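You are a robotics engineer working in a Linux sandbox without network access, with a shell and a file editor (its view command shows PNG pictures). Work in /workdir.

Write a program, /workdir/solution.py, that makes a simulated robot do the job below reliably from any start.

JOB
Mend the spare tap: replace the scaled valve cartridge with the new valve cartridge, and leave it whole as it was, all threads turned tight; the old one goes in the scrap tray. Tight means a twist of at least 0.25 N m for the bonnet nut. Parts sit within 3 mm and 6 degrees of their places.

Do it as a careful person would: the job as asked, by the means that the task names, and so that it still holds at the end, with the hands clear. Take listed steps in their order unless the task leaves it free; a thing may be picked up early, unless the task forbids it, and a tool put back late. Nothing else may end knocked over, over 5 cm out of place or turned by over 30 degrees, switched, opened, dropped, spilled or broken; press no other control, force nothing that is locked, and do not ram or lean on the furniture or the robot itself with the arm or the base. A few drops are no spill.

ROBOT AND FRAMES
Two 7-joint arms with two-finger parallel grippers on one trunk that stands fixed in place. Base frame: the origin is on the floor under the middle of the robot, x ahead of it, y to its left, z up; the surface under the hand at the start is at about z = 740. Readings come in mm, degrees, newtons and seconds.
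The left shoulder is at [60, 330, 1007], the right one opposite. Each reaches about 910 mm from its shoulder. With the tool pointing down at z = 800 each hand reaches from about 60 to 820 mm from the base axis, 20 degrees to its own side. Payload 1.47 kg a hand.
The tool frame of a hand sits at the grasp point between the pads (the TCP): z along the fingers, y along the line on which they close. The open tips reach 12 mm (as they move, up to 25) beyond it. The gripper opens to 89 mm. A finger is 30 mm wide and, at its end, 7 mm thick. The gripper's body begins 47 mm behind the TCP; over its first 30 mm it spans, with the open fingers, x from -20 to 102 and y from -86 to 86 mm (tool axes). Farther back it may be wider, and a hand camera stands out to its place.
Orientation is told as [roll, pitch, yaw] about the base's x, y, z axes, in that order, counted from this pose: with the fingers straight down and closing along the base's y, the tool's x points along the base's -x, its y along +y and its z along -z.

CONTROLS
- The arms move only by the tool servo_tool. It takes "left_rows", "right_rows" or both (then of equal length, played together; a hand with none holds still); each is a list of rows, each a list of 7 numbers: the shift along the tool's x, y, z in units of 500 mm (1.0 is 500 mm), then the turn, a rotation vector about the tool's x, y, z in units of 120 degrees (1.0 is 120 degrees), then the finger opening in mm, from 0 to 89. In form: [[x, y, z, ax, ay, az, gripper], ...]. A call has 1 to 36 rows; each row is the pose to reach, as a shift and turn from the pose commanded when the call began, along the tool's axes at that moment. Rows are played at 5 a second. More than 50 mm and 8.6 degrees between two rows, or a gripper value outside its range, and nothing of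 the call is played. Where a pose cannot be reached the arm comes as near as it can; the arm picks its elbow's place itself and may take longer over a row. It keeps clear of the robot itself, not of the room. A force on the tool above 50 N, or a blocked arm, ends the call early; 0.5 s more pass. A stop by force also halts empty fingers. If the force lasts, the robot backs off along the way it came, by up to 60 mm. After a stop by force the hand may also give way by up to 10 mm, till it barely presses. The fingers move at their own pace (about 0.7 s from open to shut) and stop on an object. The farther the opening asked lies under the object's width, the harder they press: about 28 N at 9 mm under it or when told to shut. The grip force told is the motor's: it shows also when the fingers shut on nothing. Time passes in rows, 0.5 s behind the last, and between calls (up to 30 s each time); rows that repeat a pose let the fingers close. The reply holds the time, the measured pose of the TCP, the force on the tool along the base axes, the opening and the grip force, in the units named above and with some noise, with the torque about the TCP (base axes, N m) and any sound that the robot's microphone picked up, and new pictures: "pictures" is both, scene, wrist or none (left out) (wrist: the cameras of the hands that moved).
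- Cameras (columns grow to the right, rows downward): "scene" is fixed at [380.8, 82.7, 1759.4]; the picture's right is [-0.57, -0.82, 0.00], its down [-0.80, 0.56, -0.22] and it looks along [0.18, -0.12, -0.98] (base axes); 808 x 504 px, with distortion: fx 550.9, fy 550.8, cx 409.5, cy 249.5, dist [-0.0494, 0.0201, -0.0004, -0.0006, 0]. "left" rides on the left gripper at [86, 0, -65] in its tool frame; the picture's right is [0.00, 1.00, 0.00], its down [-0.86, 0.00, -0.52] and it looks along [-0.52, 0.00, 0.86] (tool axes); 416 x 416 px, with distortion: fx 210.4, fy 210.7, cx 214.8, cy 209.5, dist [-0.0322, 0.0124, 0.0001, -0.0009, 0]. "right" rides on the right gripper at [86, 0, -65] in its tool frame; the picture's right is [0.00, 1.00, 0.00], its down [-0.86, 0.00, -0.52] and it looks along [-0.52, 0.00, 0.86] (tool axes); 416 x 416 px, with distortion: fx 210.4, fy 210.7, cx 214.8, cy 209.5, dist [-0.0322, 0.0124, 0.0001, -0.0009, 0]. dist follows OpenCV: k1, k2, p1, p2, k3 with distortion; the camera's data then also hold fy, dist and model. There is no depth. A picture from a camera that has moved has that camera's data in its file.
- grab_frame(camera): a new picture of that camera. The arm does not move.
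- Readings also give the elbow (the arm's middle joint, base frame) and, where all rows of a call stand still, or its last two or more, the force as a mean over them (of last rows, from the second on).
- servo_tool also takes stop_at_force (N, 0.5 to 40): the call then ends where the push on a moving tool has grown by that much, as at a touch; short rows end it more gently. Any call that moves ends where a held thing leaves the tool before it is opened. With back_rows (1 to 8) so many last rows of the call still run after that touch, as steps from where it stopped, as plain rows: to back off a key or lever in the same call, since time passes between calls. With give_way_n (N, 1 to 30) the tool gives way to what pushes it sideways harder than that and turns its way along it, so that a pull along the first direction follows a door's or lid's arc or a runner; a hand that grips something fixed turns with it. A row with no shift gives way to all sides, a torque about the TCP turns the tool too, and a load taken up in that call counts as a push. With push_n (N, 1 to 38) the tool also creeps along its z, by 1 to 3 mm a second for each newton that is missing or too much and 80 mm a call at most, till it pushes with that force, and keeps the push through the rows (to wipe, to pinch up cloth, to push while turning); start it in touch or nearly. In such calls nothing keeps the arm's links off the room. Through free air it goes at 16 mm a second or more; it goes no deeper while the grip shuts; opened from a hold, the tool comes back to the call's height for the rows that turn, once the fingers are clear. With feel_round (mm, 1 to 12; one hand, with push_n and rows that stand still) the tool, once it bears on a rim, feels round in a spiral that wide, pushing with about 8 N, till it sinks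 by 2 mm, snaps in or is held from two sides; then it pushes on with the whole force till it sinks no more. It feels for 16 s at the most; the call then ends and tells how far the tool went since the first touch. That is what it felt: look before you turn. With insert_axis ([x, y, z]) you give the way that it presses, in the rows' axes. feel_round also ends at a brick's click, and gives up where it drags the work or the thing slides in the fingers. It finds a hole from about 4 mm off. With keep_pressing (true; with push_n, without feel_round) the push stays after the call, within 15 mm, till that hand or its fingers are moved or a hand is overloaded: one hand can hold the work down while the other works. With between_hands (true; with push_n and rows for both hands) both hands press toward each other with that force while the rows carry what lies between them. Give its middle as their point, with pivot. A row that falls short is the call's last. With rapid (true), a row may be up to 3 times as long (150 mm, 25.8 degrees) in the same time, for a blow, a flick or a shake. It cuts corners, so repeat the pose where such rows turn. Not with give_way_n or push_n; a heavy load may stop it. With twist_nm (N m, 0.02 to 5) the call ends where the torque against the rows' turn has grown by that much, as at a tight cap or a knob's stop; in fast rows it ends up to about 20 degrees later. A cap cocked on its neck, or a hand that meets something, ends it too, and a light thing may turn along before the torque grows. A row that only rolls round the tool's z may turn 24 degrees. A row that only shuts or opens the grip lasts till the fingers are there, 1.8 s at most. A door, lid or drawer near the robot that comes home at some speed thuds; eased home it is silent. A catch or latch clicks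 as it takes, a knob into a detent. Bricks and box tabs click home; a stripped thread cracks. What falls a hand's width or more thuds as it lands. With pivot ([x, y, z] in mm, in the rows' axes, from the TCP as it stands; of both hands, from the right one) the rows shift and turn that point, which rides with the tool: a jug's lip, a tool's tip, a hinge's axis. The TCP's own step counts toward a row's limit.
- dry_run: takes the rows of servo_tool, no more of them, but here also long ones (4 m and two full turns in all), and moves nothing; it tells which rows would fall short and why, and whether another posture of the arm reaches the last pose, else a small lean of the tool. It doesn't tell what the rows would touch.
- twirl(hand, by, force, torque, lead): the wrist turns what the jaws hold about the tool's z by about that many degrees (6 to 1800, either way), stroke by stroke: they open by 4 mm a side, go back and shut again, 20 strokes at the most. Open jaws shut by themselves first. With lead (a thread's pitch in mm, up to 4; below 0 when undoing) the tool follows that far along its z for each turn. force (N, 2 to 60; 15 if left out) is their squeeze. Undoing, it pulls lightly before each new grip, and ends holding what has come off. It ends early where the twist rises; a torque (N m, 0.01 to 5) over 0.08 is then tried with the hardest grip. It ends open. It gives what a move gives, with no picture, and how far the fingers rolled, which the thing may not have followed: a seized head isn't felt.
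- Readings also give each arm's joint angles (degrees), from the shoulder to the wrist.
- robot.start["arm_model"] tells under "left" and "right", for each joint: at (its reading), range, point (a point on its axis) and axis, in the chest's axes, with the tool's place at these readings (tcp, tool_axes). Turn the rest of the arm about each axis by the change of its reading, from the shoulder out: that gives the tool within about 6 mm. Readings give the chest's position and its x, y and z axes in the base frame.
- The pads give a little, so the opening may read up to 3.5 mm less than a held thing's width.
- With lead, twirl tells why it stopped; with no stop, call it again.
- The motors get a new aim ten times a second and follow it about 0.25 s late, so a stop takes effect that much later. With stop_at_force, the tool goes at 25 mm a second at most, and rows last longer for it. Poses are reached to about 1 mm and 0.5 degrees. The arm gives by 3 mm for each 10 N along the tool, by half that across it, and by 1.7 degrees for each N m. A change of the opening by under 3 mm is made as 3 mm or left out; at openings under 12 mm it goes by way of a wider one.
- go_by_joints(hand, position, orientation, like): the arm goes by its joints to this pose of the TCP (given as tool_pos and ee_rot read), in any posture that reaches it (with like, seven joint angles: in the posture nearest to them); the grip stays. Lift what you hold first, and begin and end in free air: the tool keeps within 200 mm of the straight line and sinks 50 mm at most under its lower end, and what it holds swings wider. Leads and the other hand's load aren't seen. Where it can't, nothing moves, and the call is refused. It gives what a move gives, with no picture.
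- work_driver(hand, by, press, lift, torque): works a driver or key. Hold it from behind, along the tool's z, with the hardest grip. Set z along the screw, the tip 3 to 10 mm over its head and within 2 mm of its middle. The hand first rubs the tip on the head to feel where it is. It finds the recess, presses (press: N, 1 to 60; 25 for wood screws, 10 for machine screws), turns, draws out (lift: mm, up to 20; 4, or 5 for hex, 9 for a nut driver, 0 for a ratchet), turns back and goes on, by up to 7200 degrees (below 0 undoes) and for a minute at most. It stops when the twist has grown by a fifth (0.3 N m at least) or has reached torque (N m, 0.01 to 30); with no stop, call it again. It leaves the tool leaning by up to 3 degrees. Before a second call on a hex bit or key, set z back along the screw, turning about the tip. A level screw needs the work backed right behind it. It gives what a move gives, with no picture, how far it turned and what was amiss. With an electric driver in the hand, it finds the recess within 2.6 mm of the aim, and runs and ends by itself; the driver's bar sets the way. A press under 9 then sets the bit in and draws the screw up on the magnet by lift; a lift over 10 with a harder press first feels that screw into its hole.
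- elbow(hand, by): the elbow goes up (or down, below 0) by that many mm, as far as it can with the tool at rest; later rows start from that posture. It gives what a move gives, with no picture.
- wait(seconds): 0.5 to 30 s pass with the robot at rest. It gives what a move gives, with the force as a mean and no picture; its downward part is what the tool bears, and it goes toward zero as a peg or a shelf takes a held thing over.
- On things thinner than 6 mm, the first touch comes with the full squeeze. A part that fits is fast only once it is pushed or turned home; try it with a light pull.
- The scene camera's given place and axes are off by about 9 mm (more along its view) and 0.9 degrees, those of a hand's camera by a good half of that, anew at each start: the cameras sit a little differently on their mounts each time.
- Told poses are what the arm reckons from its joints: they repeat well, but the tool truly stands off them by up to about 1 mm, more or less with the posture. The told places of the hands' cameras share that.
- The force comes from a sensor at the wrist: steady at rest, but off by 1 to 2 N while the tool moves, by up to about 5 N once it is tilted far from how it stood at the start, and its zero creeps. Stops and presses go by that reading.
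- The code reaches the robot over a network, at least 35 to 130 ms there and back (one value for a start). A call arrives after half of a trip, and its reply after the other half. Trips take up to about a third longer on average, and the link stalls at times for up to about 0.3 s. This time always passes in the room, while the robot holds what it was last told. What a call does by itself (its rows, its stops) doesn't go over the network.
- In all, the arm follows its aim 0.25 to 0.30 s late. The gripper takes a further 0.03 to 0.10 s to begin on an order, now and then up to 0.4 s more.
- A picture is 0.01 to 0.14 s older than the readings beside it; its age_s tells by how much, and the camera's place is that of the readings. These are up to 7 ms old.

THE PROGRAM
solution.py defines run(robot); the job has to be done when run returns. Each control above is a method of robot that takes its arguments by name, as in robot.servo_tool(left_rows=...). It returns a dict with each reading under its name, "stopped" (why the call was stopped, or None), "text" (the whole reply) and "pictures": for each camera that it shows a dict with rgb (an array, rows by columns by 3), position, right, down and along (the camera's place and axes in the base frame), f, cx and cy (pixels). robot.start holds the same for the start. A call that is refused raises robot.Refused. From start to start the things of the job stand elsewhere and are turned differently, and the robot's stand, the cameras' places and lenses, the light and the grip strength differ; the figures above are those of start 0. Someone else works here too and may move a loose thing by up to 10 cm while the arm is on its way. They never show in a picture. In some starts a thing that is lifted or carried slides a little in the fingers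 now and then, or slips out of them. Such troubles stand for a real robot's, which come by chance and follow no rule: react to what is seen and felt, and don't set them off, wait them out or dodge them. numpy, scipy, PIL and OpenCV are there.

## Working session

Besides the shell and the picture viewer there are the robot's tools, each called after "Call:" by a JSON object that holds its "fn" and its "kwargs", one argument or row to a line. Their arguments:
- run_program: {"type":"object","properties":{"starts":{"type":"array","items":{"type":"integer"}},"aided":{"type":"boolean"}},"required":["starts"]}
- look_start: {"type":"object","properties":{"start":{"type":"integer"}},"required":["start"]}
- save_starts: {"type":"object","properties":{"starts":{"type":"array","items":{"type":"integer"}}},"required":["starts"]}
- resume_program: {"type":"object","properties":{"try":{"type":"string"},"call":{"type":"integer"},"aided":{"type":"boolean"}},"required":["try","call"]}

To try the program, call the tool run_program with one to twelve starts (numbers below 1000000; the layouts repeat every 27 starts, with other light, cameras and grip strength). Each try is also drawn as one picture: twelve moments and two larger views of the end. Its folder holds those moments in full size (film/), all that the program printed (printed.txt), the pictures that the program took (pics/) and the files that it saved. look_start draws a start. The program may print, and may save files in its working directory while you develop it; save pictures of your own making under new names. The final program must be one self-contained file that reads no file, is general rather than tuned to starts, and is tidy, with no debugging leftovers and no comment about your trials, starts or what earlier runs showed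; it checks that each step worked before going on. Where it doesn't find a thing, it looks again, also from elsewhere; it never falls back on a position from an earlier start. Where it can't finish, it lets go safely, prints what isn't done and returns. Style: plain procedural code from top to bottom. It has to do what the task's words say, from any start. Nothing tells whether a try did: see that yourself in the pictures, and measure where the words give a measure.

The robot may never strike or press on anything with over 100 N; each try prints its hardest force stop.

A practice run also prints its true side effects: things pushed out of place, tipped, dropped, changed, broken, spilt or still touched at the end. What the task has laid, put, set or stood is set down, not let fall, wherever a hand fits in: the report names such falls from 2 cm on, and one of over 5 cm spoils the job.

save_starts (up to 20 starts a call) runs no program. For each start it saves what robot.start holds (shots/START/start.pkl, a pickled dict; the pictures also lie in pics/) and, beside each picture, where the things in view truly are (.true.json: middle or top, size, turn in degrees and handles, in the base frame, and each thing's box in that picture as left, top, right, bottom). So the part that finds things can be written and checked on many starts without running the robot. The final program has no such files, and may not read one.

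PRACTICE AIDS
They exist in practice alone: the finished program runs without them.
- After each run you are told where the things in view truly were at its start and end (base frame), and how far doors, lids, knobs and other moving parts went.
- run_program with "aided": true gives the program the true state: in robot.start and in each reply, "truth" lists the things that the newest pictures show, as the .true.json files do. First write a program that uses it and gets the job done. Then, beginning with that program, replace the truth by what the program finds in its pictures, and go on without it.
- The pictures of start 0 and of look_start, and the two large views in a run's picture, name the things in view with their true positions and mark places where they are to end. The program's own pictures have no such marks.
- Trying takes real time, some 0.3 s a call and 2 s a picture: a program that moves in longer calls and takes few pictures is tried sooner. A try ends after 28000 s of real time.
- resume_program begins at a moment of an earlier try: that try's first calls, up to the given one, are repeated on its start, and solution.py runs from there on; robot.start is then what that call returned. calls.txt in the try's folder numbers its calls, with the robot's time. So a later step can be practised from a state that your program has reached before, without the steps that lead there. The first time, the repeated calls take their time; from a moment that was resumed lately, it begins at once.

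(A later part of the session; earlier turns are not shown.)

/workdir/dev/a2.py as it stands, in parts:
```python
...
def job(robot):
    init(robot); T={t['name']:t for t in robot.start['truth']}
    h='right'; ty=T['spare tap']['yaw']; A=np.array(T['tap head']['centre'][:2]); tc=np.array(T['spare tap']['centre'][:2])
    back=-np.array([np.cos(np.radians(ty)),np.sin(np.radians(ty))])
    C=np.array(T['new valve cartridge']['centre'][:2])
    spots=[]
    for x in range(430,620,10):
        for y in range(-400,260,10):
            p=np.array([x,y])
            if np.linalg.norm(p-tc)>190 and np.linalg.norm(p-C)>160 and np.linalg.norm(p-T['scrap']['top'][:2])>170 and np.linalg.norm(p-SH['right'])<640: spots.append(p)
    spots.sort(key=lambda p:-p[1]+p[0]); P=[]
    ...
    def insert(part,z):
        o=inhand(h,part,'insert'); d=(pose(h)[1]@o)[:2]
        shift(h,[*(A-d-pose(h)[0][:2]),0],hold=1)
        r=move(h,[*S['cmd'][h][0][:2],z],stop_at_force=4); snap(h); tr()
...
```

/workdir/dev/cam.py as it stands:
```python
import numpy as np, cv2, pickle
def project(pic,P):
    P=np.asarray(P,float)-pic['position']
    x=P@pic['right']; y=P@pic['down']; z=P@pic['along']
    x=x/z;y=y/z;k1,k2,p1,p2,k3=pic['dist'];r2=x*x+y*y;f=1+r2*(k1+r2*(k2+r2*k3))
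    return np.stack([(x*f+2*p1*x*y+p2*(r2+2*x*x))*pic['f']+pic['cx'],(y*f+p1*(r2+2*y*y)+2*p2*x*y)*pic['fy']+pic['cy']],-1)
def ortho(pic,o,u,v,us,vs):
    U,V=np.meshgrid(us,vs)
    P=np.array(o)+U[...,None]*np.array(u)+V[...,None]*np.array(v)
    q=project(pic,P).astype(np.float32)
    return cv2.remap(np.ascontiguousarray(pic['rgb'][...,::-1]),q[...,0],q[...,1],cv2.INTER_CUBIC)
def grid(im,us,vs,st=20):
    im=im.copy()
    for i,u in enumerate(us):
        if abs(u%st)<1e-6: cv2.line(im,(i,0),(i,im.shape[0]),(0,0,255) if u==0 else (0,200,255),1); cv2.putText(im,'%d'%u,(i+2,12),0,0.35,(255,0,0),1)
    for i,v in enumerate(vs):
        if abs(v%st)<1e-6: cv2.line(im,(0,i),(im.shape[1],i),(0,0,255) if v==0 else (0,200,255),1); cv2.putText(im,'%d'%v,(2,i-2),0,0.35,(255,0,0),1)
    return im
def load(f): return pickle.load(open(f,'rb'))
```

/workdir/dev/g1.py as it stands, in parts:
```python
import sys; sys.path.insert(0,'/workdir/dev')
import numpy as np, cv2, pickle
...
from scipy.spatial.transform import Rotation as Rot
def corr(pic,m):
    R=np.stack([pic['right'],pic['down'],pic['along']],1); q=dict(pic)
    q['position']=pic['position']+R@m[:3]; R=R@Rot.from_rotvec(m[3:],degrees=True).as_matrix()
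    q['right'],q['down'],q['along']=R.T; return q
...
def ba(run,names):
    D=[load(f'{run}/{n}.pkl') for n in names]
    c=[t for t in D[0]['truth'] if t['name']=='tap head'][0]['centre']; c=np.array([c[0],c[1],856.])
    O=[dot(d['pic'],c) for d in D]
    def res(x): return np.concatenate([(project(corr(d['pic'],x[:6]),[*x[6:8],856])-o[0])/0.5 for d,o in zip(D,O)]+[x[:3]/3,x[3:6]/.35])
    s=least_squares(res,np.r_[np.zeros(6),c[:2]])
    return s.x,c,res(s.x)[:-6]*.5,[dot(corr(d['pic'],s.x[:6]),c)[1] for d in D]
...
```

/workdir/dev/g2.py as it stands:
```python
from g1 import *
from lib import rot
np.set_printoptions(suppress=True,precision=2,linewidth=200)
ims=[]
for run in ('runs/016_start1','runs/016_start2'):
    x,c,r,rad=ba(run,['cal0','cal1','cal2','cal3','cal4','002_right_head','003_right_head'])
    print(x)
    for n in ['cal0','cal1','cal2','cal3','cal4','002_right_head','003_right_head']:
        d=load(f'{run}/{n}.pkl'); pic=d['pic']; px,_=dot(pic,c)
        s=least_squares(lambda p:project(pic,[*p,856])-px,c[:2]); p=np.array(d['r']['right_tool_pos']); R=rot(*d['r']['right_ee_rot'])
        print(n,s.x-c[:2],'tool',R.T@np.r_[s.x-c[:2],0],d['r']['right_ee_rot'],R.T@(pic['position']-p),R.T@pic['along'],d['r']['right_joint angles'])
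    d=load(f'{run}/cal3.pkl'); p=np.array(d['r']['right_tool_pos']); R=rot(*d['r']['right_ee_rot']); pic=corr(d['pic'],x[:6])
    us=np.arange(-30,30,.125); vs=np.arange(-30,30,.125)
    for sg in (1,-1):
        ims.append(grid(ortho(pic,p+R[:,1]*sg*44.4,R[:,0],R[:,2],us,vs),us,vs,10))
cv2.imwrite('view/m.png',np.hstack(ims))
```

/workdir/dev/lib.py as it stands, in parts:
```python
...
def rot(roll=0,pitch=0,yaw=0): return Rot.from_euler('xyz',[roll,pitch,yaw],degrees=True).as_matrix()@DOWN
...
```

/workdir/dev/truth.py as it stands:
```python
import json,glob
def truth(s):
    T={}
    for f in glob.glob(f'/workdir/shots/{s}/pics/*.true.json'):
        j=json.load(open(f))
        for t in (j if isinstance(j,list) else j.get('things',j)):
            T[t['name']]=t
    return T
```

View /workdir/view/m.png

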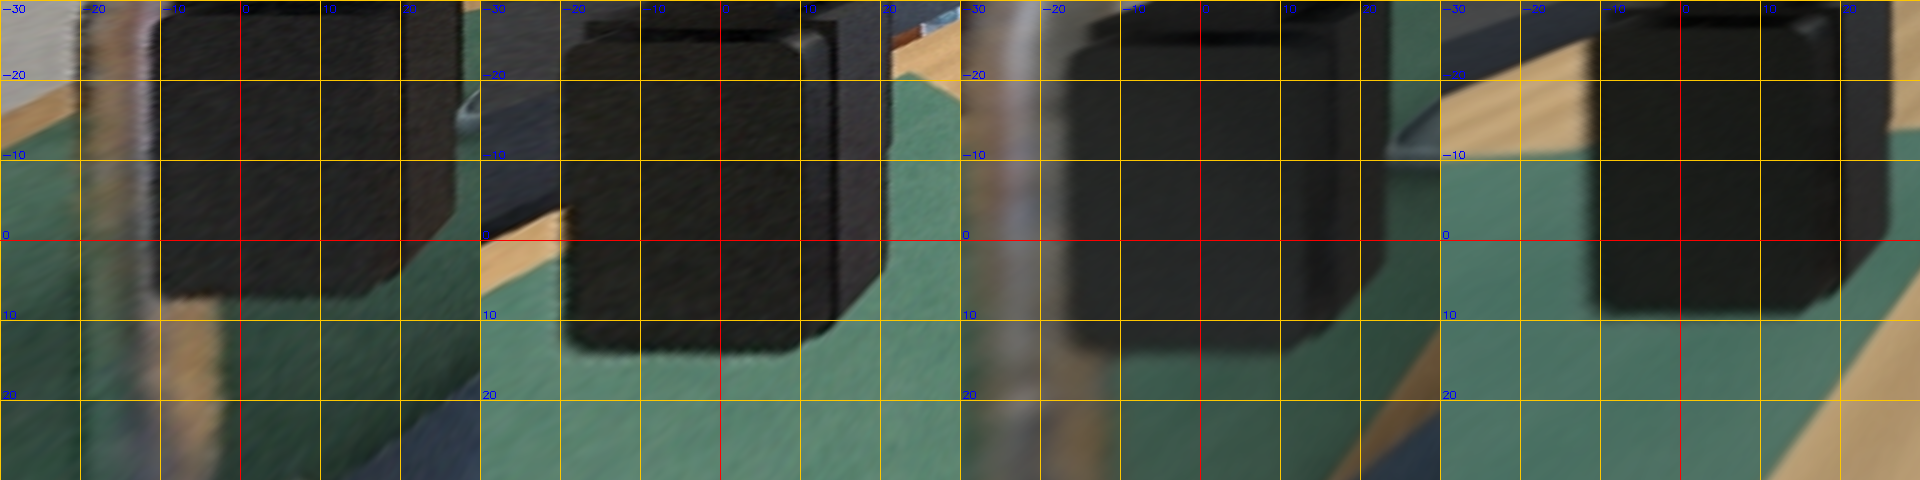

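```bash
cd /workdir; cat > dev/g3.py <<'E'
from g1 import *
from lib import rot
import glob
np.set_printoptions(suppress=True,precision=3,linewidth=200)
for run in ('runs/016_start1','runs/016_start2'):
  for h in ('right','left'):
    fs=sorted(glob.glob(f'{run}/*{h}*.pkl'))+(sorted(glob.glob(f'{run}/cal*.pkl')) if h=='right' else [])
    D=[load(f) for f in fs]
    P=[np.array(d['r'][h+'_tool_pos']) for d in D]; R=[rot(*d['r'][h+'_ee_rot']) for d in D]
    C=[np.stack([d['pic'][k] for k in('right','down','along')],1) for d in D]
    def res(x): return np.concatenate([p+r@x[:3]+x[3:]-d['pic']['position'] for p,r,d in zip(P,R,D)])
    s=least_squares(res,np.zeros(6)); print(run,h,'mount',s.x[:3],'world',s.x[3:],'rms',res(s.x).std(),abs(res(s.x)).max())
    M0=R[0].T@C[0]
    def res2(x): return np.concatenate([Rot.from_matrix((Rot.from_rotvec(x[3:],degrees=True).as_matrix()@r@M0@Rot.from_rotvec(x[:3],degrees=True).as_matrix()).T@c).as_rotvec(degrees=True) for r,c in zip(R,C)])
    s=least_squares(res2,np.zeros(6)); print('   rot world',s.x[3:],'rms',res2(s.x).std(), (M0@Rot.from_rotvec(s.x[:3],degrees=True).as_matrix()).T.ravel())
for s in range(27):
    d=load(f'shots/{s}/start.pkl'); o=[]
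    for h in ('left','right'):
        R=rot(*d[h+'_ee_rot']); pic=d['pictures'][h]
        o+=[R.T@(pic['position']-d[h+'_tool_pos']),R.T@pic['along']]
    if s<8: print(s,*o,pic['f'],pic['cx'],pic['cy'])
E
python3 dev/g3.py
```

```text
runs/016_start1 right mount [ 86.317   0.051 -64.797] world [ 0.355 -2.305 -0.361] rms 0.2398017327335545 1.0860679054195543
   rot world [-0.004  0.055  0.053] rms 0.02993094760663917 [-0.001  1.     0.    -0.856 -0.001 -0.517 -0.517 -0.001  0.856]
runs/016_start1 left mount [ 87.315  -0.17  -65.003] world [ 0.447 -0.238 -0.213] rms 0.16666815659899803 0.38827527846899557
   rot world [-0.015  0.102 -0.175] rms 0.0375074815433789 [ 0.002  1.     0.002 -0.856  0.003 -0.516 -0.516 -0.001  0.856]
runs/016_start2 right mount [ 86.542  -0.066 -64.837] world [ 0.72   1.357 -0.412] rms 0.2706968895476901 1.1754908235546964
   rot world [-0.01  -0.057  0.009] rms 0.040597490369296226 [ 0.     1.     0.    -0.856  0.    -0.517 -0.517 -0.     0.856]
runs/016_start2 left mount [ 86.273  -0.203 -64.051] world [-0.941  0.626  1.007] rms 0.34875095447283483 1.086090297019723
   rot world [ 0.02  -0.414  0.198] rms 0.024979796589162308 [-0.001  1.    -0.004 -0.853 -0.003 -0.522 -0.522  0.003  0.853]
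0 [ 86.801  -0.449 -65.1  ] [-0.517  0.001  0.856] [ 88.188   1.3   -64.454] [-0.517  0.001  0.856] 210.4 214.8 209.5
1 [ 85.1  -0.2 -65.6] [-0.517 -0.     0.856] [ 86.     -2.287 -64.604] [-0.516 -0.     0.857] 210.4 214.8 209.5
2 [ 86.699   0.751 -65.3  ] [-0.518 -0.001  0.855] [ 85.586   1.25  -64.449] [-0.517 -0.     0.856] 210.4 214.8 209.5
3 [ 87.2    -0.148 -65.   ] [-0.516 -0.001  0.856] [ 87.197   1.74  -64.503] [-0.517 -0.002  0.856] 210.4 214.8 209.5
4 [ 85.599   0.849 -65.   ] [-0.517 -0.     0.856] [ 84.303  -0.706 -64.2  ] [-0.518 -0.     0.855] 210.4 214.8 209.5
5 [ 88.4  -0.4 -64.8] [-0.517  0.002  0.856] [ 87.797   1.641 -64.503] [-0.517  0.002  0.856] 210.4 214.8 209.5
6 [ 85.4     0.286 -65.201] [-0.518  0.     0.855] [ 85.   -1.  -64.5] [-0.517 -0.001  0.856] 210.4 214.8 209.5
7 [ 86.398   0.951 -64.5  ] [-0.516 -0.001  0.856] [ 84.785   1.536 -64.351] [-0.516 -0.     0.857] 210.4 214.8 209.5
```

```bash
cd /workdir; python3 - <<'E'
import re
s=open('dev/g1.py').read()
s=s.replace("def corr(pic,m):","""from lib import rot
M0=np.array([[0,1,0],[-.856,0,-.517],[-.517,0,.856]]).T
_load=load
def load(f,h='right'):
    d=_load(f); R=rot(*d['r'][h+'_ee_rot']); pic=d['pic']
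    pic['position']=np.array(d['r'][h+'_tool_pos'])+R@[86.3,0,-64.8]; pic['right'],pic['down'],pic['along']=(R@M0).T
    return d
def corr(pic,m):""")
open('dev/g1.py','w').write(s)
E
python3 dev/g1.py; python3 dev/g2.py >/dev/null
```

```text
[ 2.4900e+00  1.5600e+00  4.4600e+00 -3.9000e-01  1.9000e-01  6.0000e-02
  6.6218e+02 -1.1145e+02] [ 662. -111.  856.] [ 0.   0.   0.1  0.2  0.   0.2 -0.1 -0.1  0.  -0.1] [10.4 10.8 10.8 10.8 10.7]
[ 2.3100e+00  1.9500e+00  5.4000e+00 -2.7000e-01  2.4000e-01  9.0000e-02
  6.6221e+02 -1.1143e+02] [ 662. -111.  856.] [-0.  -0.1  0.1  0.1  0.   0.1  0.  -0.1  0.2 -0.1 -0.1  0.2 -0.1 -0.1] [10.4 10.7 10.7 10.7 10.6 10.7 10.6]
[ 9.8000e-01  3.9900e+00  5.6600e+00 -5.7000e-01  3.0000e-01  2.0000e-01
  7.1887e+02 -2.5361e+02] [ 719. -254.  856.] [ 0.1 -0.   0.   0.3  0.2  0.3 -0.1 -0.1 -0.1 -0.1] [10.  10.5 10.6 10.5 10.6]
[ 8.1000e-01  4.0900e+00  5.8200e+00 -5.4000e-01  3.5000e-01  2.3000e-01
  7.1887e+02 -2.5361e+02] [ 719. -254.  856.] [ 0.1 -0.  -0.   0.2  0.2  0.3 -0.  -0.1  0.  -0.2  0.1  0.1 -0.2 -0. ] [10.  10.5 10.5 10.5 10.6 10.6 10.5]
```

View /workdir/view/m.png

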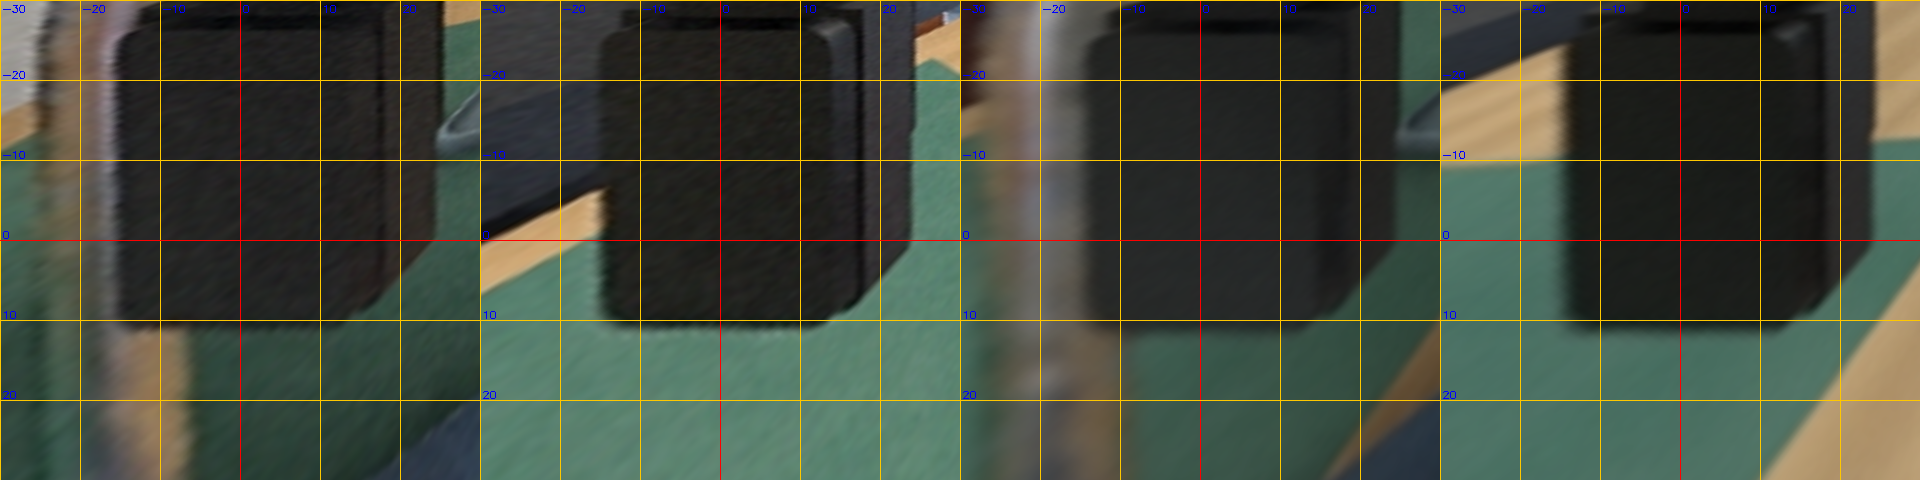

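```bash
cd /workdir; cat > dev/g4.py <<'E'
from g1 import *
run='runs/016_start2'
x,c,r,rad=ba(run,['cal0','cal1','cal2','cal3','cal4','002_right_head','003_right_head'])
A=np.r_[x[6:8],0]; a=np.radians(-133); u=np.array([np.cos(a),np.sin(a),0]); v=np.array([-u[1],u[0],0]); w=np.array([0,0,1.])
g=lambda n,h='right':corr(load(f'{run}/{n}.pkl')['pic'],x[:6])
us=np.arange(-80,140,.4); vs=np.arange(-110,110,.4)
ims=[grid(ortho(g(n),A+z*w,u,v,us,vs),us,vs,20) for n,z in (('cal1',754),('cal0',754),('cal0',940))]
vs2=np.arange(-230+20,10,.4)
ims+=[grid(ortho(g('cal0'),A+750*w,u,-w,us,vs2),us,vs2,20)]
us2=np.arange(-110,110,.4)
ims+=[grid(ortho(g(n),A+750*w+u*85,v,-w,us2,vs2),us2,vs2,20) for n in ('cal1','017_right_old')]
cv2.imwrite('view/m.png',np.vstack([np.hstack(ims[:3]),np.hstack(ims[3:])]))
E
python3 dev/g4.py
```

```text
(no output)
```

View /workdir/view/m.png

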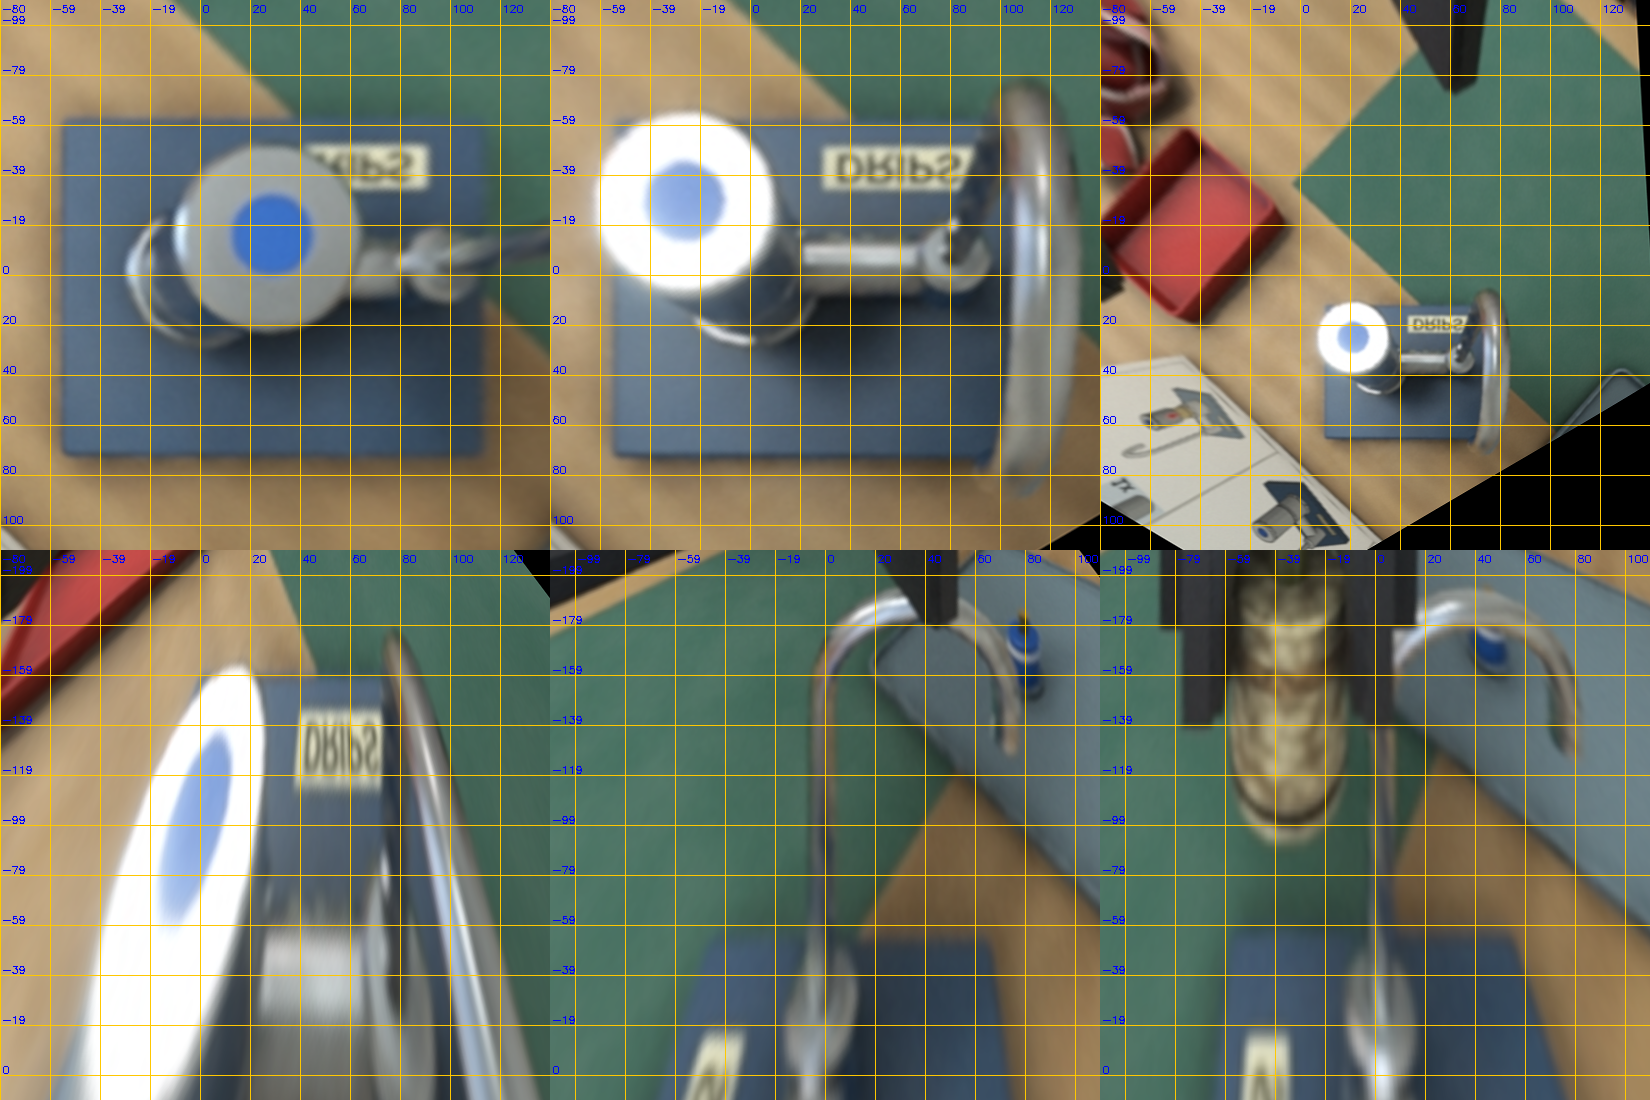

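```bash
cd /workdir; cat > dev/g5.py <<'E'
from g1 import *
from truth import truth
np.set_printoptions(suppress=True,precision=2,linewidth=200)
def uv(px): L=np.log(px.astype(float)+12); return np.array([np.median(L[...,0]-L[...,1]),np.median(L[...,2]-L[...,1]),np.median(px)])
ims=[]
for run in ('runs/016_start1','runs/016_start2'):
    x,c,r,rad=ba(run,['cal0','cal1','cal2','cal3','cal4','002_right_head','003_right_head'])
    for n,name in (('003_right_head','tap head'),('009_right_nut','bonnet nut'),('016_right_old','scaled valve cartridge'),('017_right_old','scaled valve cartridge'),('028_right_new','new valve cartridge'),('034_right_nut','bonnet nut')):
        d=load(f'{run}/{n}.pkl'); pic=corr(d['pic'],x[:6]); R=rot(*d['r']['right_ee_rot']); t=[t for t in d['truth'] if t['name']==name][0]
        c=np.array(t['centre']); 
        us=np.arange(-32,32,.2); vs=np.arange(-45,45,.2)
        im=ortho(pic,c,R[:,1],R[:,2],us,vs)
        if run[-1]=='2': ims.append(grid(im,us,vs,10))
        print(n,uv(im[225-40:225+40,160-30:160+30,::-1]), 'top',uv(im[80-15:80+15,160-15:160+15,::-1]))
cv2.imwrite('view/m.png',np.hstack(ims))
O=[]
for s in range(27):
    d=_load(f'shots/{s}/start.pkl') if 0 else pickle.load(open(f'shots/{s}/start.pkl','rb')); T=truth(s)
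    for cam in ('scene','left','right'):
        im=d['pictures'][cam]['rgb'].astype(float); L=np.log(im+12); u=L[...,0]-L[...,1]; v=L[...,2]-L[...,1]
        m=(-(u+v)/2>0.18)
        w=(u>0.1)&(u<0.4)&(v<-0.15)&(im[...,1]>90)
        pl=(v>0.18)&(u<-0.1)&(im[...,1]<130)
        rd=(u>0.7)
        f=lambda m:[np.median(u[m]),np.median(v[m]),np.median(im[...,1][m])] if m.sum()>1500 else [np.nan]*3
        O.append(f(m)+f(w)+f(pl)+f(rd))
O=np.array(O); print('mat wood plate red')
for q in (0,10,50,90,100): print(q,np.nanpercentile(O,q,axis=0))
E
python3 dev/g5.py
```

```text
003_right_head [  0.19  -0.23 110.  ] top [-0.17  0.37 56.  ]
009_right_nut [ 0.25 -0.99 77.  ] top [-0.17 -0.16 64.  ]
016_right_old [  0.09  -0.23 125.  ] top [-0.02 -0.21 75.  ]
017_right_old [  0.09  -0.23 121.  ] top [ 0.14 -0.35 79.  ]
028_right_new [-0.59  0.55 85.  ] top [ 0.18 -0.52 78.  ]
034_right_nut [  0.26  -0.97 104.  ] top [-0.32 -0.12 61.  ]
003_right_head [  0.16  -0.24 113.  ] top [-0.2   0.36 50.  ]
009_right_nut [ 0.21 -0.96 79.  ] top [-0.01 -0.16 76.  ]
016_right_old [  0.06  -0.23 111.  ] top [-0.04 -0.12 71.  ]
017_right_old [  0.05  -0.22 116.  ] top [-0.04 -0.32 66.  ]
028_right_new [-0.56  0.55 70.  ] top [-0.09 -0.01 85.  ]
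034_right_nut [ 0.22 -0.93 88.  ] top [ 0.16 -0.27 84.  ]
mat wood plate red
0 [ -0.45  -0.18  80.     0.11  -0.37 101.    -0.34   0.2   58.     0.77  -0.13  35.  ]
10 [ -0.4   -0.16  89.     0.13  -0.33 117.    -0.28   0.2   63.8    0.79  -0.1   41.  ]
50 [ -0.36  -0.11 107.     0.16  -0.28 134.    -0.23   0.21  79.     0.81  -0.04  53.  ]
90 [ -0.31  -0.06 134.     0.2   -0.22 170.    -0.19   0.25  90.8    0.87   0.    64.  ]
100 [ -0.28  -0.04 153.     0.23  -0.2  192.    -0.18   0.27 104.     0.91   0.03  87.  ]
```

View /workdir/view/m.png

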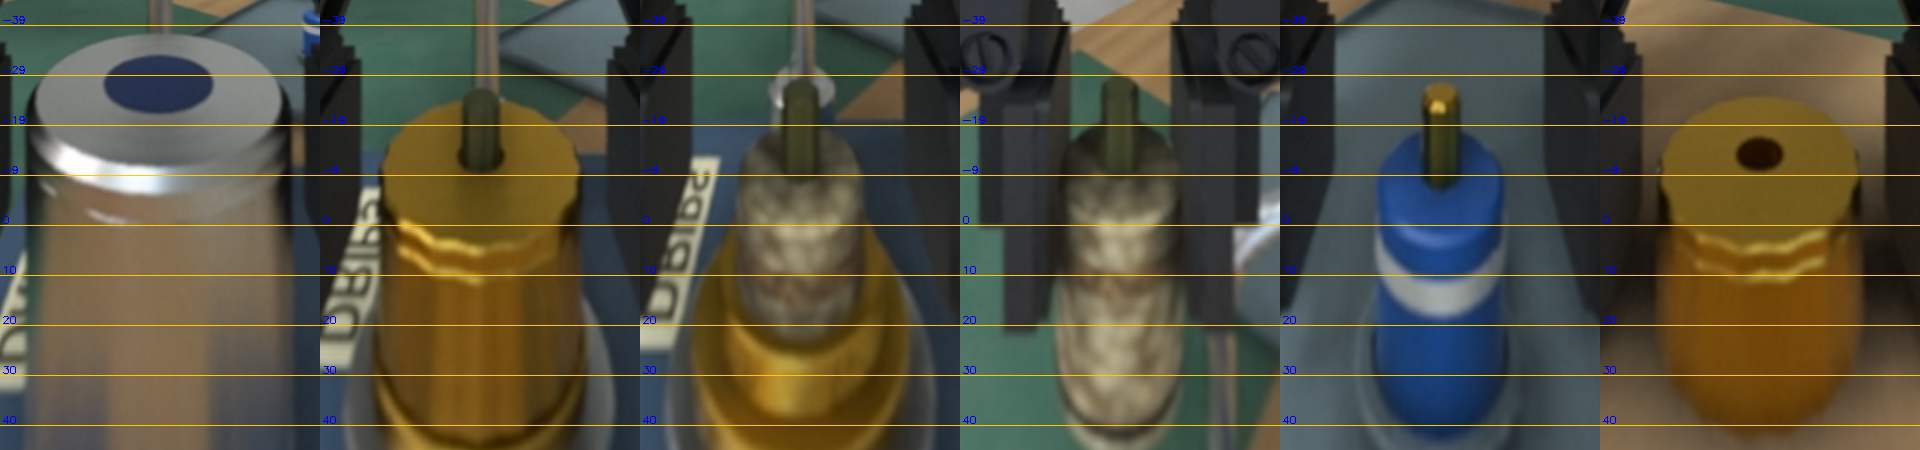

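```bash
cd /workdir; cat > dev/p1_see.py <<'E'
"""Mend the spare tap: head off, nut off, old cartridge to scrap, new cartridge, nut and head on.

Lengths are in mm, angles in degrees, places in the base frame. A hand's pose is
(point, yaw, tilt); with a positive tilt the fingers lean toward the camera's side.
A thing's pose is (middle, frame); a part's frame has its z toward the part's top.
"""
import cv2
import numpy as np
from scipy.spatial.transform import Rotation

TABLE = 740.0
UP = np.array([0.0, 0.0, 1.0])
CAMERA_PLACE = np.array([86.3, 0.0, -64.8])
CAMERA_AXES = np.array([[0, 1, 0], [-0.856, 0, -0.517], [-0.517, 0, 0.856]]).T

# The tap, from its axis: x runs toward the spout.
PLATE_MIDDLE = np.array([30.0, 4.5, 0.0])
PLATE_HALF = np.array([85.0, 67.5])
PLATE_TOP = TABLE + 12
TRAY_HALF = np.array([60.0, 75.0])
TRAY_TOP = TABLE + 30

# seat: height of the part's middle in the tap; hold: how far above its middle it is gripped;
# drums: (radius, from, to) along its axis; rings: (radius, height) of circles on its ends.
PARTS = {
    'head': dict(radius=25.5, length=58, seat=TABLE + 87, hold=10, opening=72,
                 drums=[(25.5, -29, 26)], rings=[(10.7, 29), (24, 29), (21, -29)]),
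    'nut': dict(radius=20, length=29, seat=TABLE + 81.5, hold=11, opening=60,
                drums=[(19.7, -14.5, 14.5)], rings=[(4.6, 14.5), (16, -14.5)]),
    'old': dict(radius=12.5, length=56, seat=TABLE + 80, hold=21, opening=50,
                drums=[(12.3, -28, 11), (3.6, 18, 28)], rings=[]),
    'new': dict(radius=12.5, length=56, seat=TABLE + 80, hold=21, opening=50,
                drums=[(12.3, -28, 11), (3.6, 18, 28)], rings=[]),
}
# Colours as (log red/green, log blue/green).
COLOURS = {'head': (-0.4, 0.5), 'nut': (0.24, -0.96), 'old': (0.06, -0.21), 'new': (-0.57, 0.55),
           'plate': (-0.25, 0.24), 'tray': (0.82, -0.04), 'mat': (-0.36, -0.11), 'pads': (0, 0)}


# ---------------------------------------------------------------- geometry

def turned(axis, angle):
    return Rotation.from_rotvec(np.asarray(axis, float) * angle, degrees=True).as_matrix()


def tool_frame(yaw, tilt=0.0, roll=0.0):
    return Rotation.from_euler('xyz', [roll, tilt, yaw], degrees=True).as_matrix() @ np.diag([-1.0, 1, -1])


def toward(angle):
    return np.array([np.cos(np.radians(angle)), np.sin(np.radians(angle)), 0.0])


def bearing(vector):
    return np.degrees(np.arctan2(vector[1], vector[0]))


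def at_height(point, z):
    return np.array([point[0], point[1], z], float)


def apart(a, b):
    return np.hypot(a[0] - b[0], a[1] - b[1])


def steps(span, step):
    count = int(np.ceil(span / step - 1e-6))
    return np.arange(-count, count + 1) * step


def lattice(*ticks):
    return np.stack(np.meshgrid(*ticks, indexing='ij'), -1).astype(float)


# ---------------------------------------------------------------- pictures

def prepare(picture, place, axes):
    """A picture with its camera's pose, its colours and its edge tensors at two blurs."""
    logs = np.log(picture['rgb'].astype(np.float32) + 12)
    slopes = {}
    for blur in (0.7, 2.0):
        soft = cv2.GaussianBlur(logs, (0, 0), blur) * (blur + 0.7) / 8
        dx, dy = cv2.Sobel(soft, -1, 1, 0), cv2.Sobel(soft, -1, 0, 1)
        slopes[blur] = np.dstack([(dx * dx).sum(2), (dx * dy).sum(2), (dy * dy).sum(2)])
    logs = cv2.GaussianBlur(logs, (0, 0), 1.0)
    return dict(picture, place=np.asarray(place, float), axes=axes, logs=logs, slopes=slopes,
                tint=logs[..., [0, 2]] - logs[..., 1:2], likeness={})


def project(view, points):
    local = ((points - view['place']) @ view['axes']).astype(np.float32)
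    depth = np.maximum(local[..., 2], 1)
    x, y = local[..., 0] / depth, local[..., 1] / depth
    k1, k2, p1, p2, k3 = map(float, view.get('dist', np.zeros(5)))
    r2 = np.minimum(x * x + y * y, 3)
    bend = 1 + r2 * (k1 + r2 * (k2 + r2 * k3))
    column = (x * bend + 2 * p1 * x * y + p2 * (r2 + 2 * x * x)) * view['f'] + view['cx']
    row = (y * bend + p1 * (r2 + 2 * y * y) + 2 * p2 * x * y) * view.get('fy', view['f']) + view['cy']
    return np.stack([column, row], -1).astype(np.float32)


def sample(image, pixels):
    return cv2.remap(image, pixels.astype(np.float32), None, cv2.INTER_LINEAR)


def likeness(view, name):
    """How near each pixel is to a thing's colour, from 0 to 1."""
    if name not in view['likeness']:
        gap = np.linalg.norm(view['tint'] - np.float32(COLOURS[name]), axis=2)
        view['likeness'][name] = np.clip(1.2 - gap / (0.5 if name in ('head', 'nut', 'new') else 0.3), 0, 1)
    return view['likeness'][name]


def arc(radius, z, start, end):
    angles = np.linspace(start, end, 3 + int(abs(end - start) * np.sqrt(radius)))
    return np.stack([radius * np.cos(angles), radius * np.sin(angles), np.full_like(angles, z)], 1)


def oblong(middle, half):
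    corners = np.array([[1, 1, 0], [-1, 1, 0], [-1, -1, 0], [1, -1, 0], [1, 1, 0]]) * [*half, 0] + middle
    return [np.linspace(a, b, 3 + int(np.linalg.norm(b - a) / 8)) for a, b in zip(corners, corners[1:])]


def outline(name, eye):
    """A thing's edges as seen from eye, in its own frame: those that bound its colour, and others."""
    if name == 'plate':
        return oblong(np.zeros(3), PLATE_HALF), oblong([30, -47.5, 0], [31.5, 8.5])
    if name == 'tray':
        return oblong(np.zeros(3), TRAY_HALF), []
    if name == 'pads':
        return [], [np.linspace([-15, y, 9], end, 12) for y in (-44.5, 44.5) for end in ([-15, y, -15],)] + [
            np.linspace([-13, y, 11], [11, y, 11], 12) for y in (-44.5, 44.5)]
    part, facing = PARTS[name], np.arctan2(eye[1], eye[0])
    border, marks = [], []
    for radius, low, high in part['drums']:
        lines = border if name != 'head' and not border else marks
        half = np.arccos(min(1.0, radius / max(np.hypot(eye[0], eye[1]), 1e-6)))
        for z, seen in ((low, eye[2] < low), (high, eye[2] > high)):
            near, far = arc(radius, z, facing - half, facing + half), arc(radius, z, facing + half, facing + 2 * np.pi - half)
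            if seen:
                lines.append(far)
            if half > 0 and (radius > 5 or z > low):
                (marks if seen else lines).append(near)
        if half > 0:
            for side in (facing - half, facing + half):
                lines.append(np.linspace(arc(radius, low, side, side)[0], arc(radius, high, side, side)[0],
                                         2 + int((high - low) / 4)))
    for radius, z in part['rings']:
        if eye[2] / z > 1.5:
            (border if name == 'head' and radius < 12 else marks).append(arc(radius, z, 0, 2 * np.pi))
    return border, marks


def rate(view, name, middles, frame, blur):
    """How well a thing at each of these places suits the picture's edges and colours, from 0 to 2."""
    anchor = middles.mean(0)
    border, marks = outline(name, frame.T @ (view['place'] - anchor))
    starts, ends = (np.concatenate([line[cut] for line in border + marks]) @ frame.T
                    for cut in (np.s_[:-1], np.s_[1:]))
    along = project(view, anchor + ends) - project(view, anchor + starts)
    tx, ty = (along / (np.linalg.norm(along, axis=1, keepdims=True) + 1e-6)).T
    pixels = project(view, middles[:, None] + (starts + ends) / 2)
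    xx, xy, yy = np.moveaxis(sample(view['slopes'][blur], pixels), 2, 0)
    across = np.abs(xx * ty * ty - 2 * xy * tx * ty + yy * tx * tx)
    edge = np.maximum(np.sqrt(across) - np.sqrt(np.abs(xx + yy - across)), 0)
    score = (edge / (edge + 0.06)).mean(1)
    count = sum(len(line) - 1 for line in border)
    if count:
        rim, normal = pixels[:, :count], np.stack([-ty, tx], 1)[:count]
        outward = np.sign(((rim[0] - rim[0].mean(0)) * normal).sum(1, keepdims=True)) * normal
        outward *= (3.5 if name in PARTS else 8) * view['f'] / np.linalg.norm(view['place'] - anchor)
        like = likeness(view, name)
        score += (sample(like, rim - outward) - sample(like, rim + outward)).mean(1)
    return score


def fit(view, name, middle, frame, spans, turn=0.0, about=UP, axes=np.eye(3)):
    """The best (score, middle, frame) within spans along axes and within turn round about."""
    step = 2.5 * np.linalg.norm(view['place'] - middle) / view['f']
    swing = np.degrees(step / (22 if name in PARTS else 75))
    for blur in (2.0, 2.0, 0.7, 0.7, 0.7):
        middles = middle + lattice(*(steps(span, step) for span in spans)).reshape(-1, 3) @ axes.T
        frames = [turned(about, angle) @ frame for angle in steps(turn, swing)]
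        scores = np.array([rate(view, name, middles, each, blur) for each in frames])
        which, where = np.unravel_index(scores.argmax(), scores.shape)
        middle, frame = middles[where], frames[which]
        spans, turn = np.minimum(spans, step), min(turn, swing)
        step, swing = step / 2, swing / 2
    return float(scores.max()), middle, frame


def peaks(values, points, count, gap):
    """The points of the highest values, at least gap apart."""
    values, found = values.copy(), []
    while len(found) < count and values.max() > 0:
        found.append(points[np.unravel_index(values.argmax(), values.shape)])
        values[np.linalg.norm(points - found[-1], axis=-1) < gap] = 0
    return found


def patches(view, name, around, span, count):
    """Where a thing's colour shows within span of around, if its middle is at that height."""
    size = PARTS[name]['radius'] / 2 if name in PARTS else 40
    points = lattice(steps(span, 4), steps(span, 4), [0])[:, :, 0] + around
    like = sample(likeness(view, name), project(view, points + UP * (29 if name == 'head' else 0)))
    like = cv2.GaussianBlur(like, (0, 0), size / 4) - cv2.GaussianBlur(like, (0, 0), size * 0.6)
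    return peaks(like - 0.03, points, count, size * 3)
E
cat > dev/t1.py <<'E'
import sys,time; sys.path.insert(0,'/workdir/dev')
from p1_see import *
from truth import truth
import pickle
np.set_printoptions(suppress=True,precision=1,linewidth=200)
for s in range(27):
    d=pickle.load(open(f'shots/{s}/start.pkl','rb')); T=truth(s); p=d['pictures']['scene']
    v=prepare(p,p['position'],np.stack([p['right'],p['down'],p['along']],1)); t0=time.time()
    o=[]
    for name,z,turn,tr in (('plate',PLATE_TOP,180,T['spare tap']['centre']),('tray',TRAY_TOP,90,T['scrap']['top'] if 'scrap' in T else [0,0]),('new',772,0,T['new valve cartridge']['centre'])):
        F=sorted([fit(v,name,c,np.eye(3),[20,20,0],turn) for c in patches(v,name,np.array([620,-100,z]),520,3)],key=lambda f:-f[0])
        o+=[name,np.array([f[0] for f in F])*10,F[0][1][:2]-tr[:2]]
        if name=='plate': o+=['%.0f'%(bearing(F[0][2][:,0])-T['spare tap']['yaw'])]
    print(s,*o,'%.1fs'%(time.time()-t0))
E
python3 dev/t1.py
```

```text
0 plate [15.   4.3  3.7] [ 7.6 -2.2] -0 tray [15.3  7.3  5.2] [ 5.8 -4.8] new [12.6 10.7  5.7] [10.3 -7.6] 0.5s
1 plate [6.2 5.5 5.5] [ 278.  -231.8] 113 tray [14.1  7.   5.5] [-3.7 -5.3] new [11.5  5.6] [-0.6  3.3] 0.4s
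2 plate [8.1 6.1 5.6] [24.7 19.9] -1 tray [15.6  4.1] [-3.4 -4.8] new [11.6 11.6  9.1] [ 5.1 -1. ] 0.7s
3 plate [15.   7.3  6. ] [18.9 18.1] 0 tray [15.3  6.7  5.5] [19.6 20. ] new [11.7  6.8  5.6] [25.4 14.2] 0.4s
4 plate [7.6 7.6 6. ] [ 9.8 22. ] -0 tray [14.2  5. ] [ 11.  -17.6] new [10.   7.5  4.7] [17.3 -9.8] 0.5s
5 plate [13.7  7.8  5.1] [19.1 -1.9] 0 tray [14.2  7.3  4.6] [ 12.8 -13.1] new [11.   6.4  5. ] [20.6 -0.1] 0.5s
6 plate [17.2  4.8  4. ] [ 0.1 -3.7] 0 tray [15.7  6.6  5. ] [-6.1 -7.2] new [13.8  9.   5.4] [ 3.3 -3.5] 0.5s
7 plate [16.3  9.1  7.8] [-4.8  7.4] 0 tray [14.2  5.4] [-10.5   1.3] new [13.2  8.1  4.8] [-3.2  6.2] 0.5s
8 plate [9.8 8.1 4.9] [-13.6  12. ] -1 tray [14.8  7.2  4.3] [-20.7   0.7] new [13.7 13.7 10.3] [-15.6  -3.3] 0.6s
9 plate [6.9 6.7 5.6] [ 288.3 -148.4] 222 tray [14.4  9.   7. ] [-27.    0.1] new [13.4  5.5  4.7] [-12.8   3.2] 0.6s
10 plate [15.8  7.6  3.6] [-5.1  3.5] -1 tray [13.5  7.2  4.7] [-8.7 -2.5] new [13.5  8.3  5.2] [-6.3  5.6] 0.7s
11 plate [8.9 7.8 6.4] [ 0.1 16.7] -1 tray [14.1  5.5] [-16.1 -12. ] new [13.2 13.2  9.2] [-6.3 -4.3] 0.6s
12 plate [14.7  7.6  6.2] [-1.6 -6.9] -1 tray [15.3  6.6  6.2] [ -3.3 -11.9] new [12.2  5.1  4.3] [  0.5 -10.9] 0.4s
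13 plate [13.   8.7  7.6] [-4.6 27. ] 1 tray [15.1  6.7  5.3] [-12.4  15.4] new [13.3 13.3 10.3] [-3.4 24.1] 0.6s
14 plate [13.3  7.7  6.5] [9.1 3.9] -1 tray [16.   6.3  5. ] [10.8 -5.2] new [13.2 13.1 11.3] [11.2 -5.7] 0.6s
15 plate [15.2  7.9  6.5] [-9.8 -5.4] -0 tray [15.6  6.8  5.4] [-10.8  -5.5] new [12.7 12.5  5.8] [-4.8 -7.6] 0.5s
16 plate [14.4  7.5  6.4] [25.3  6.3] 0 tray [13.8  7.3] [20.   0.1] new [9.3 6.8 5.1] [28.   0.8] 0.7s
17 plate [16.1  7.2  4.2] [ 9.4 -7.5] 1 tray [15.8  6.8  5. ] [  3.4 -13.1] new [12.7  8.4  5.6] [ 13.1 -10. ] 0.6s
18 plate [15.3  8.8  7.9] [22.5 -1.3] 1 tray [14.8  6.3  4.8] [16.3 -4.4] new [12.7 10.4  5.7] [27.6 -3.6] 0.4s
19 plate [15.6  7.6  6. ] [ 5.5 -5.9] -0 tray [14.5  7.   4.8] [ -1.6 -11.7] new [13.3  7.5  5.2] [ 6.6 -5.3] 0.5s
20 plate [14.7  7.8  5.8] [-11.2   8.9] 0 tray [15.   5.5] [-16.6   4. ] new [14.1  5.   4.2] [-6.2  5.9] 0.7s
21 plate [15.2  8.5  7.3] [-10.3  14.2] 0 tray [14.4  7.   5.3] [-14.5   8.5] new [14.8  5.3  4.9] [-6.3 10.5] 0.7s
22 plate [15.2  7.2  6.1] [-4.1 -4.1] -1 tray [14.6  7.1  5.3] [-7.8 -6.7] new [13.7  9.1  5.6] [-2.9 -5.4] 0.5s
23 plate [17.2  7.7  6.7] [ 4.5 -0.7] -0 tray [15.4  7.   4.5] [-1.9 -1.9] new [13.2 10.2  5.5] [ 7.8 -0.9] 0.5s
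24 plate [14.8  8.4  6.4] [11.6  1.5] -0 tray [13.9  6.6  5.9] [ 7.3 -2.1] new [12.9  6.7  5.6] [13.  -5.8] 0.5s
25 plate [7.6 5.1 4.8] [ 13.3 -25.8] 3 tray [10.  8.] [ 0.2 15.5] new [11.6 11.6  8.7] [ 9.4 25.6] 0.6s
26 plate [16.2  7.4  6.3] [-2.7 23.7] -0 tray [13.1  8.7] [-9.4 20.7] new [14.1  8.5  5.4] [-1.9 25.7] 0.5s
```

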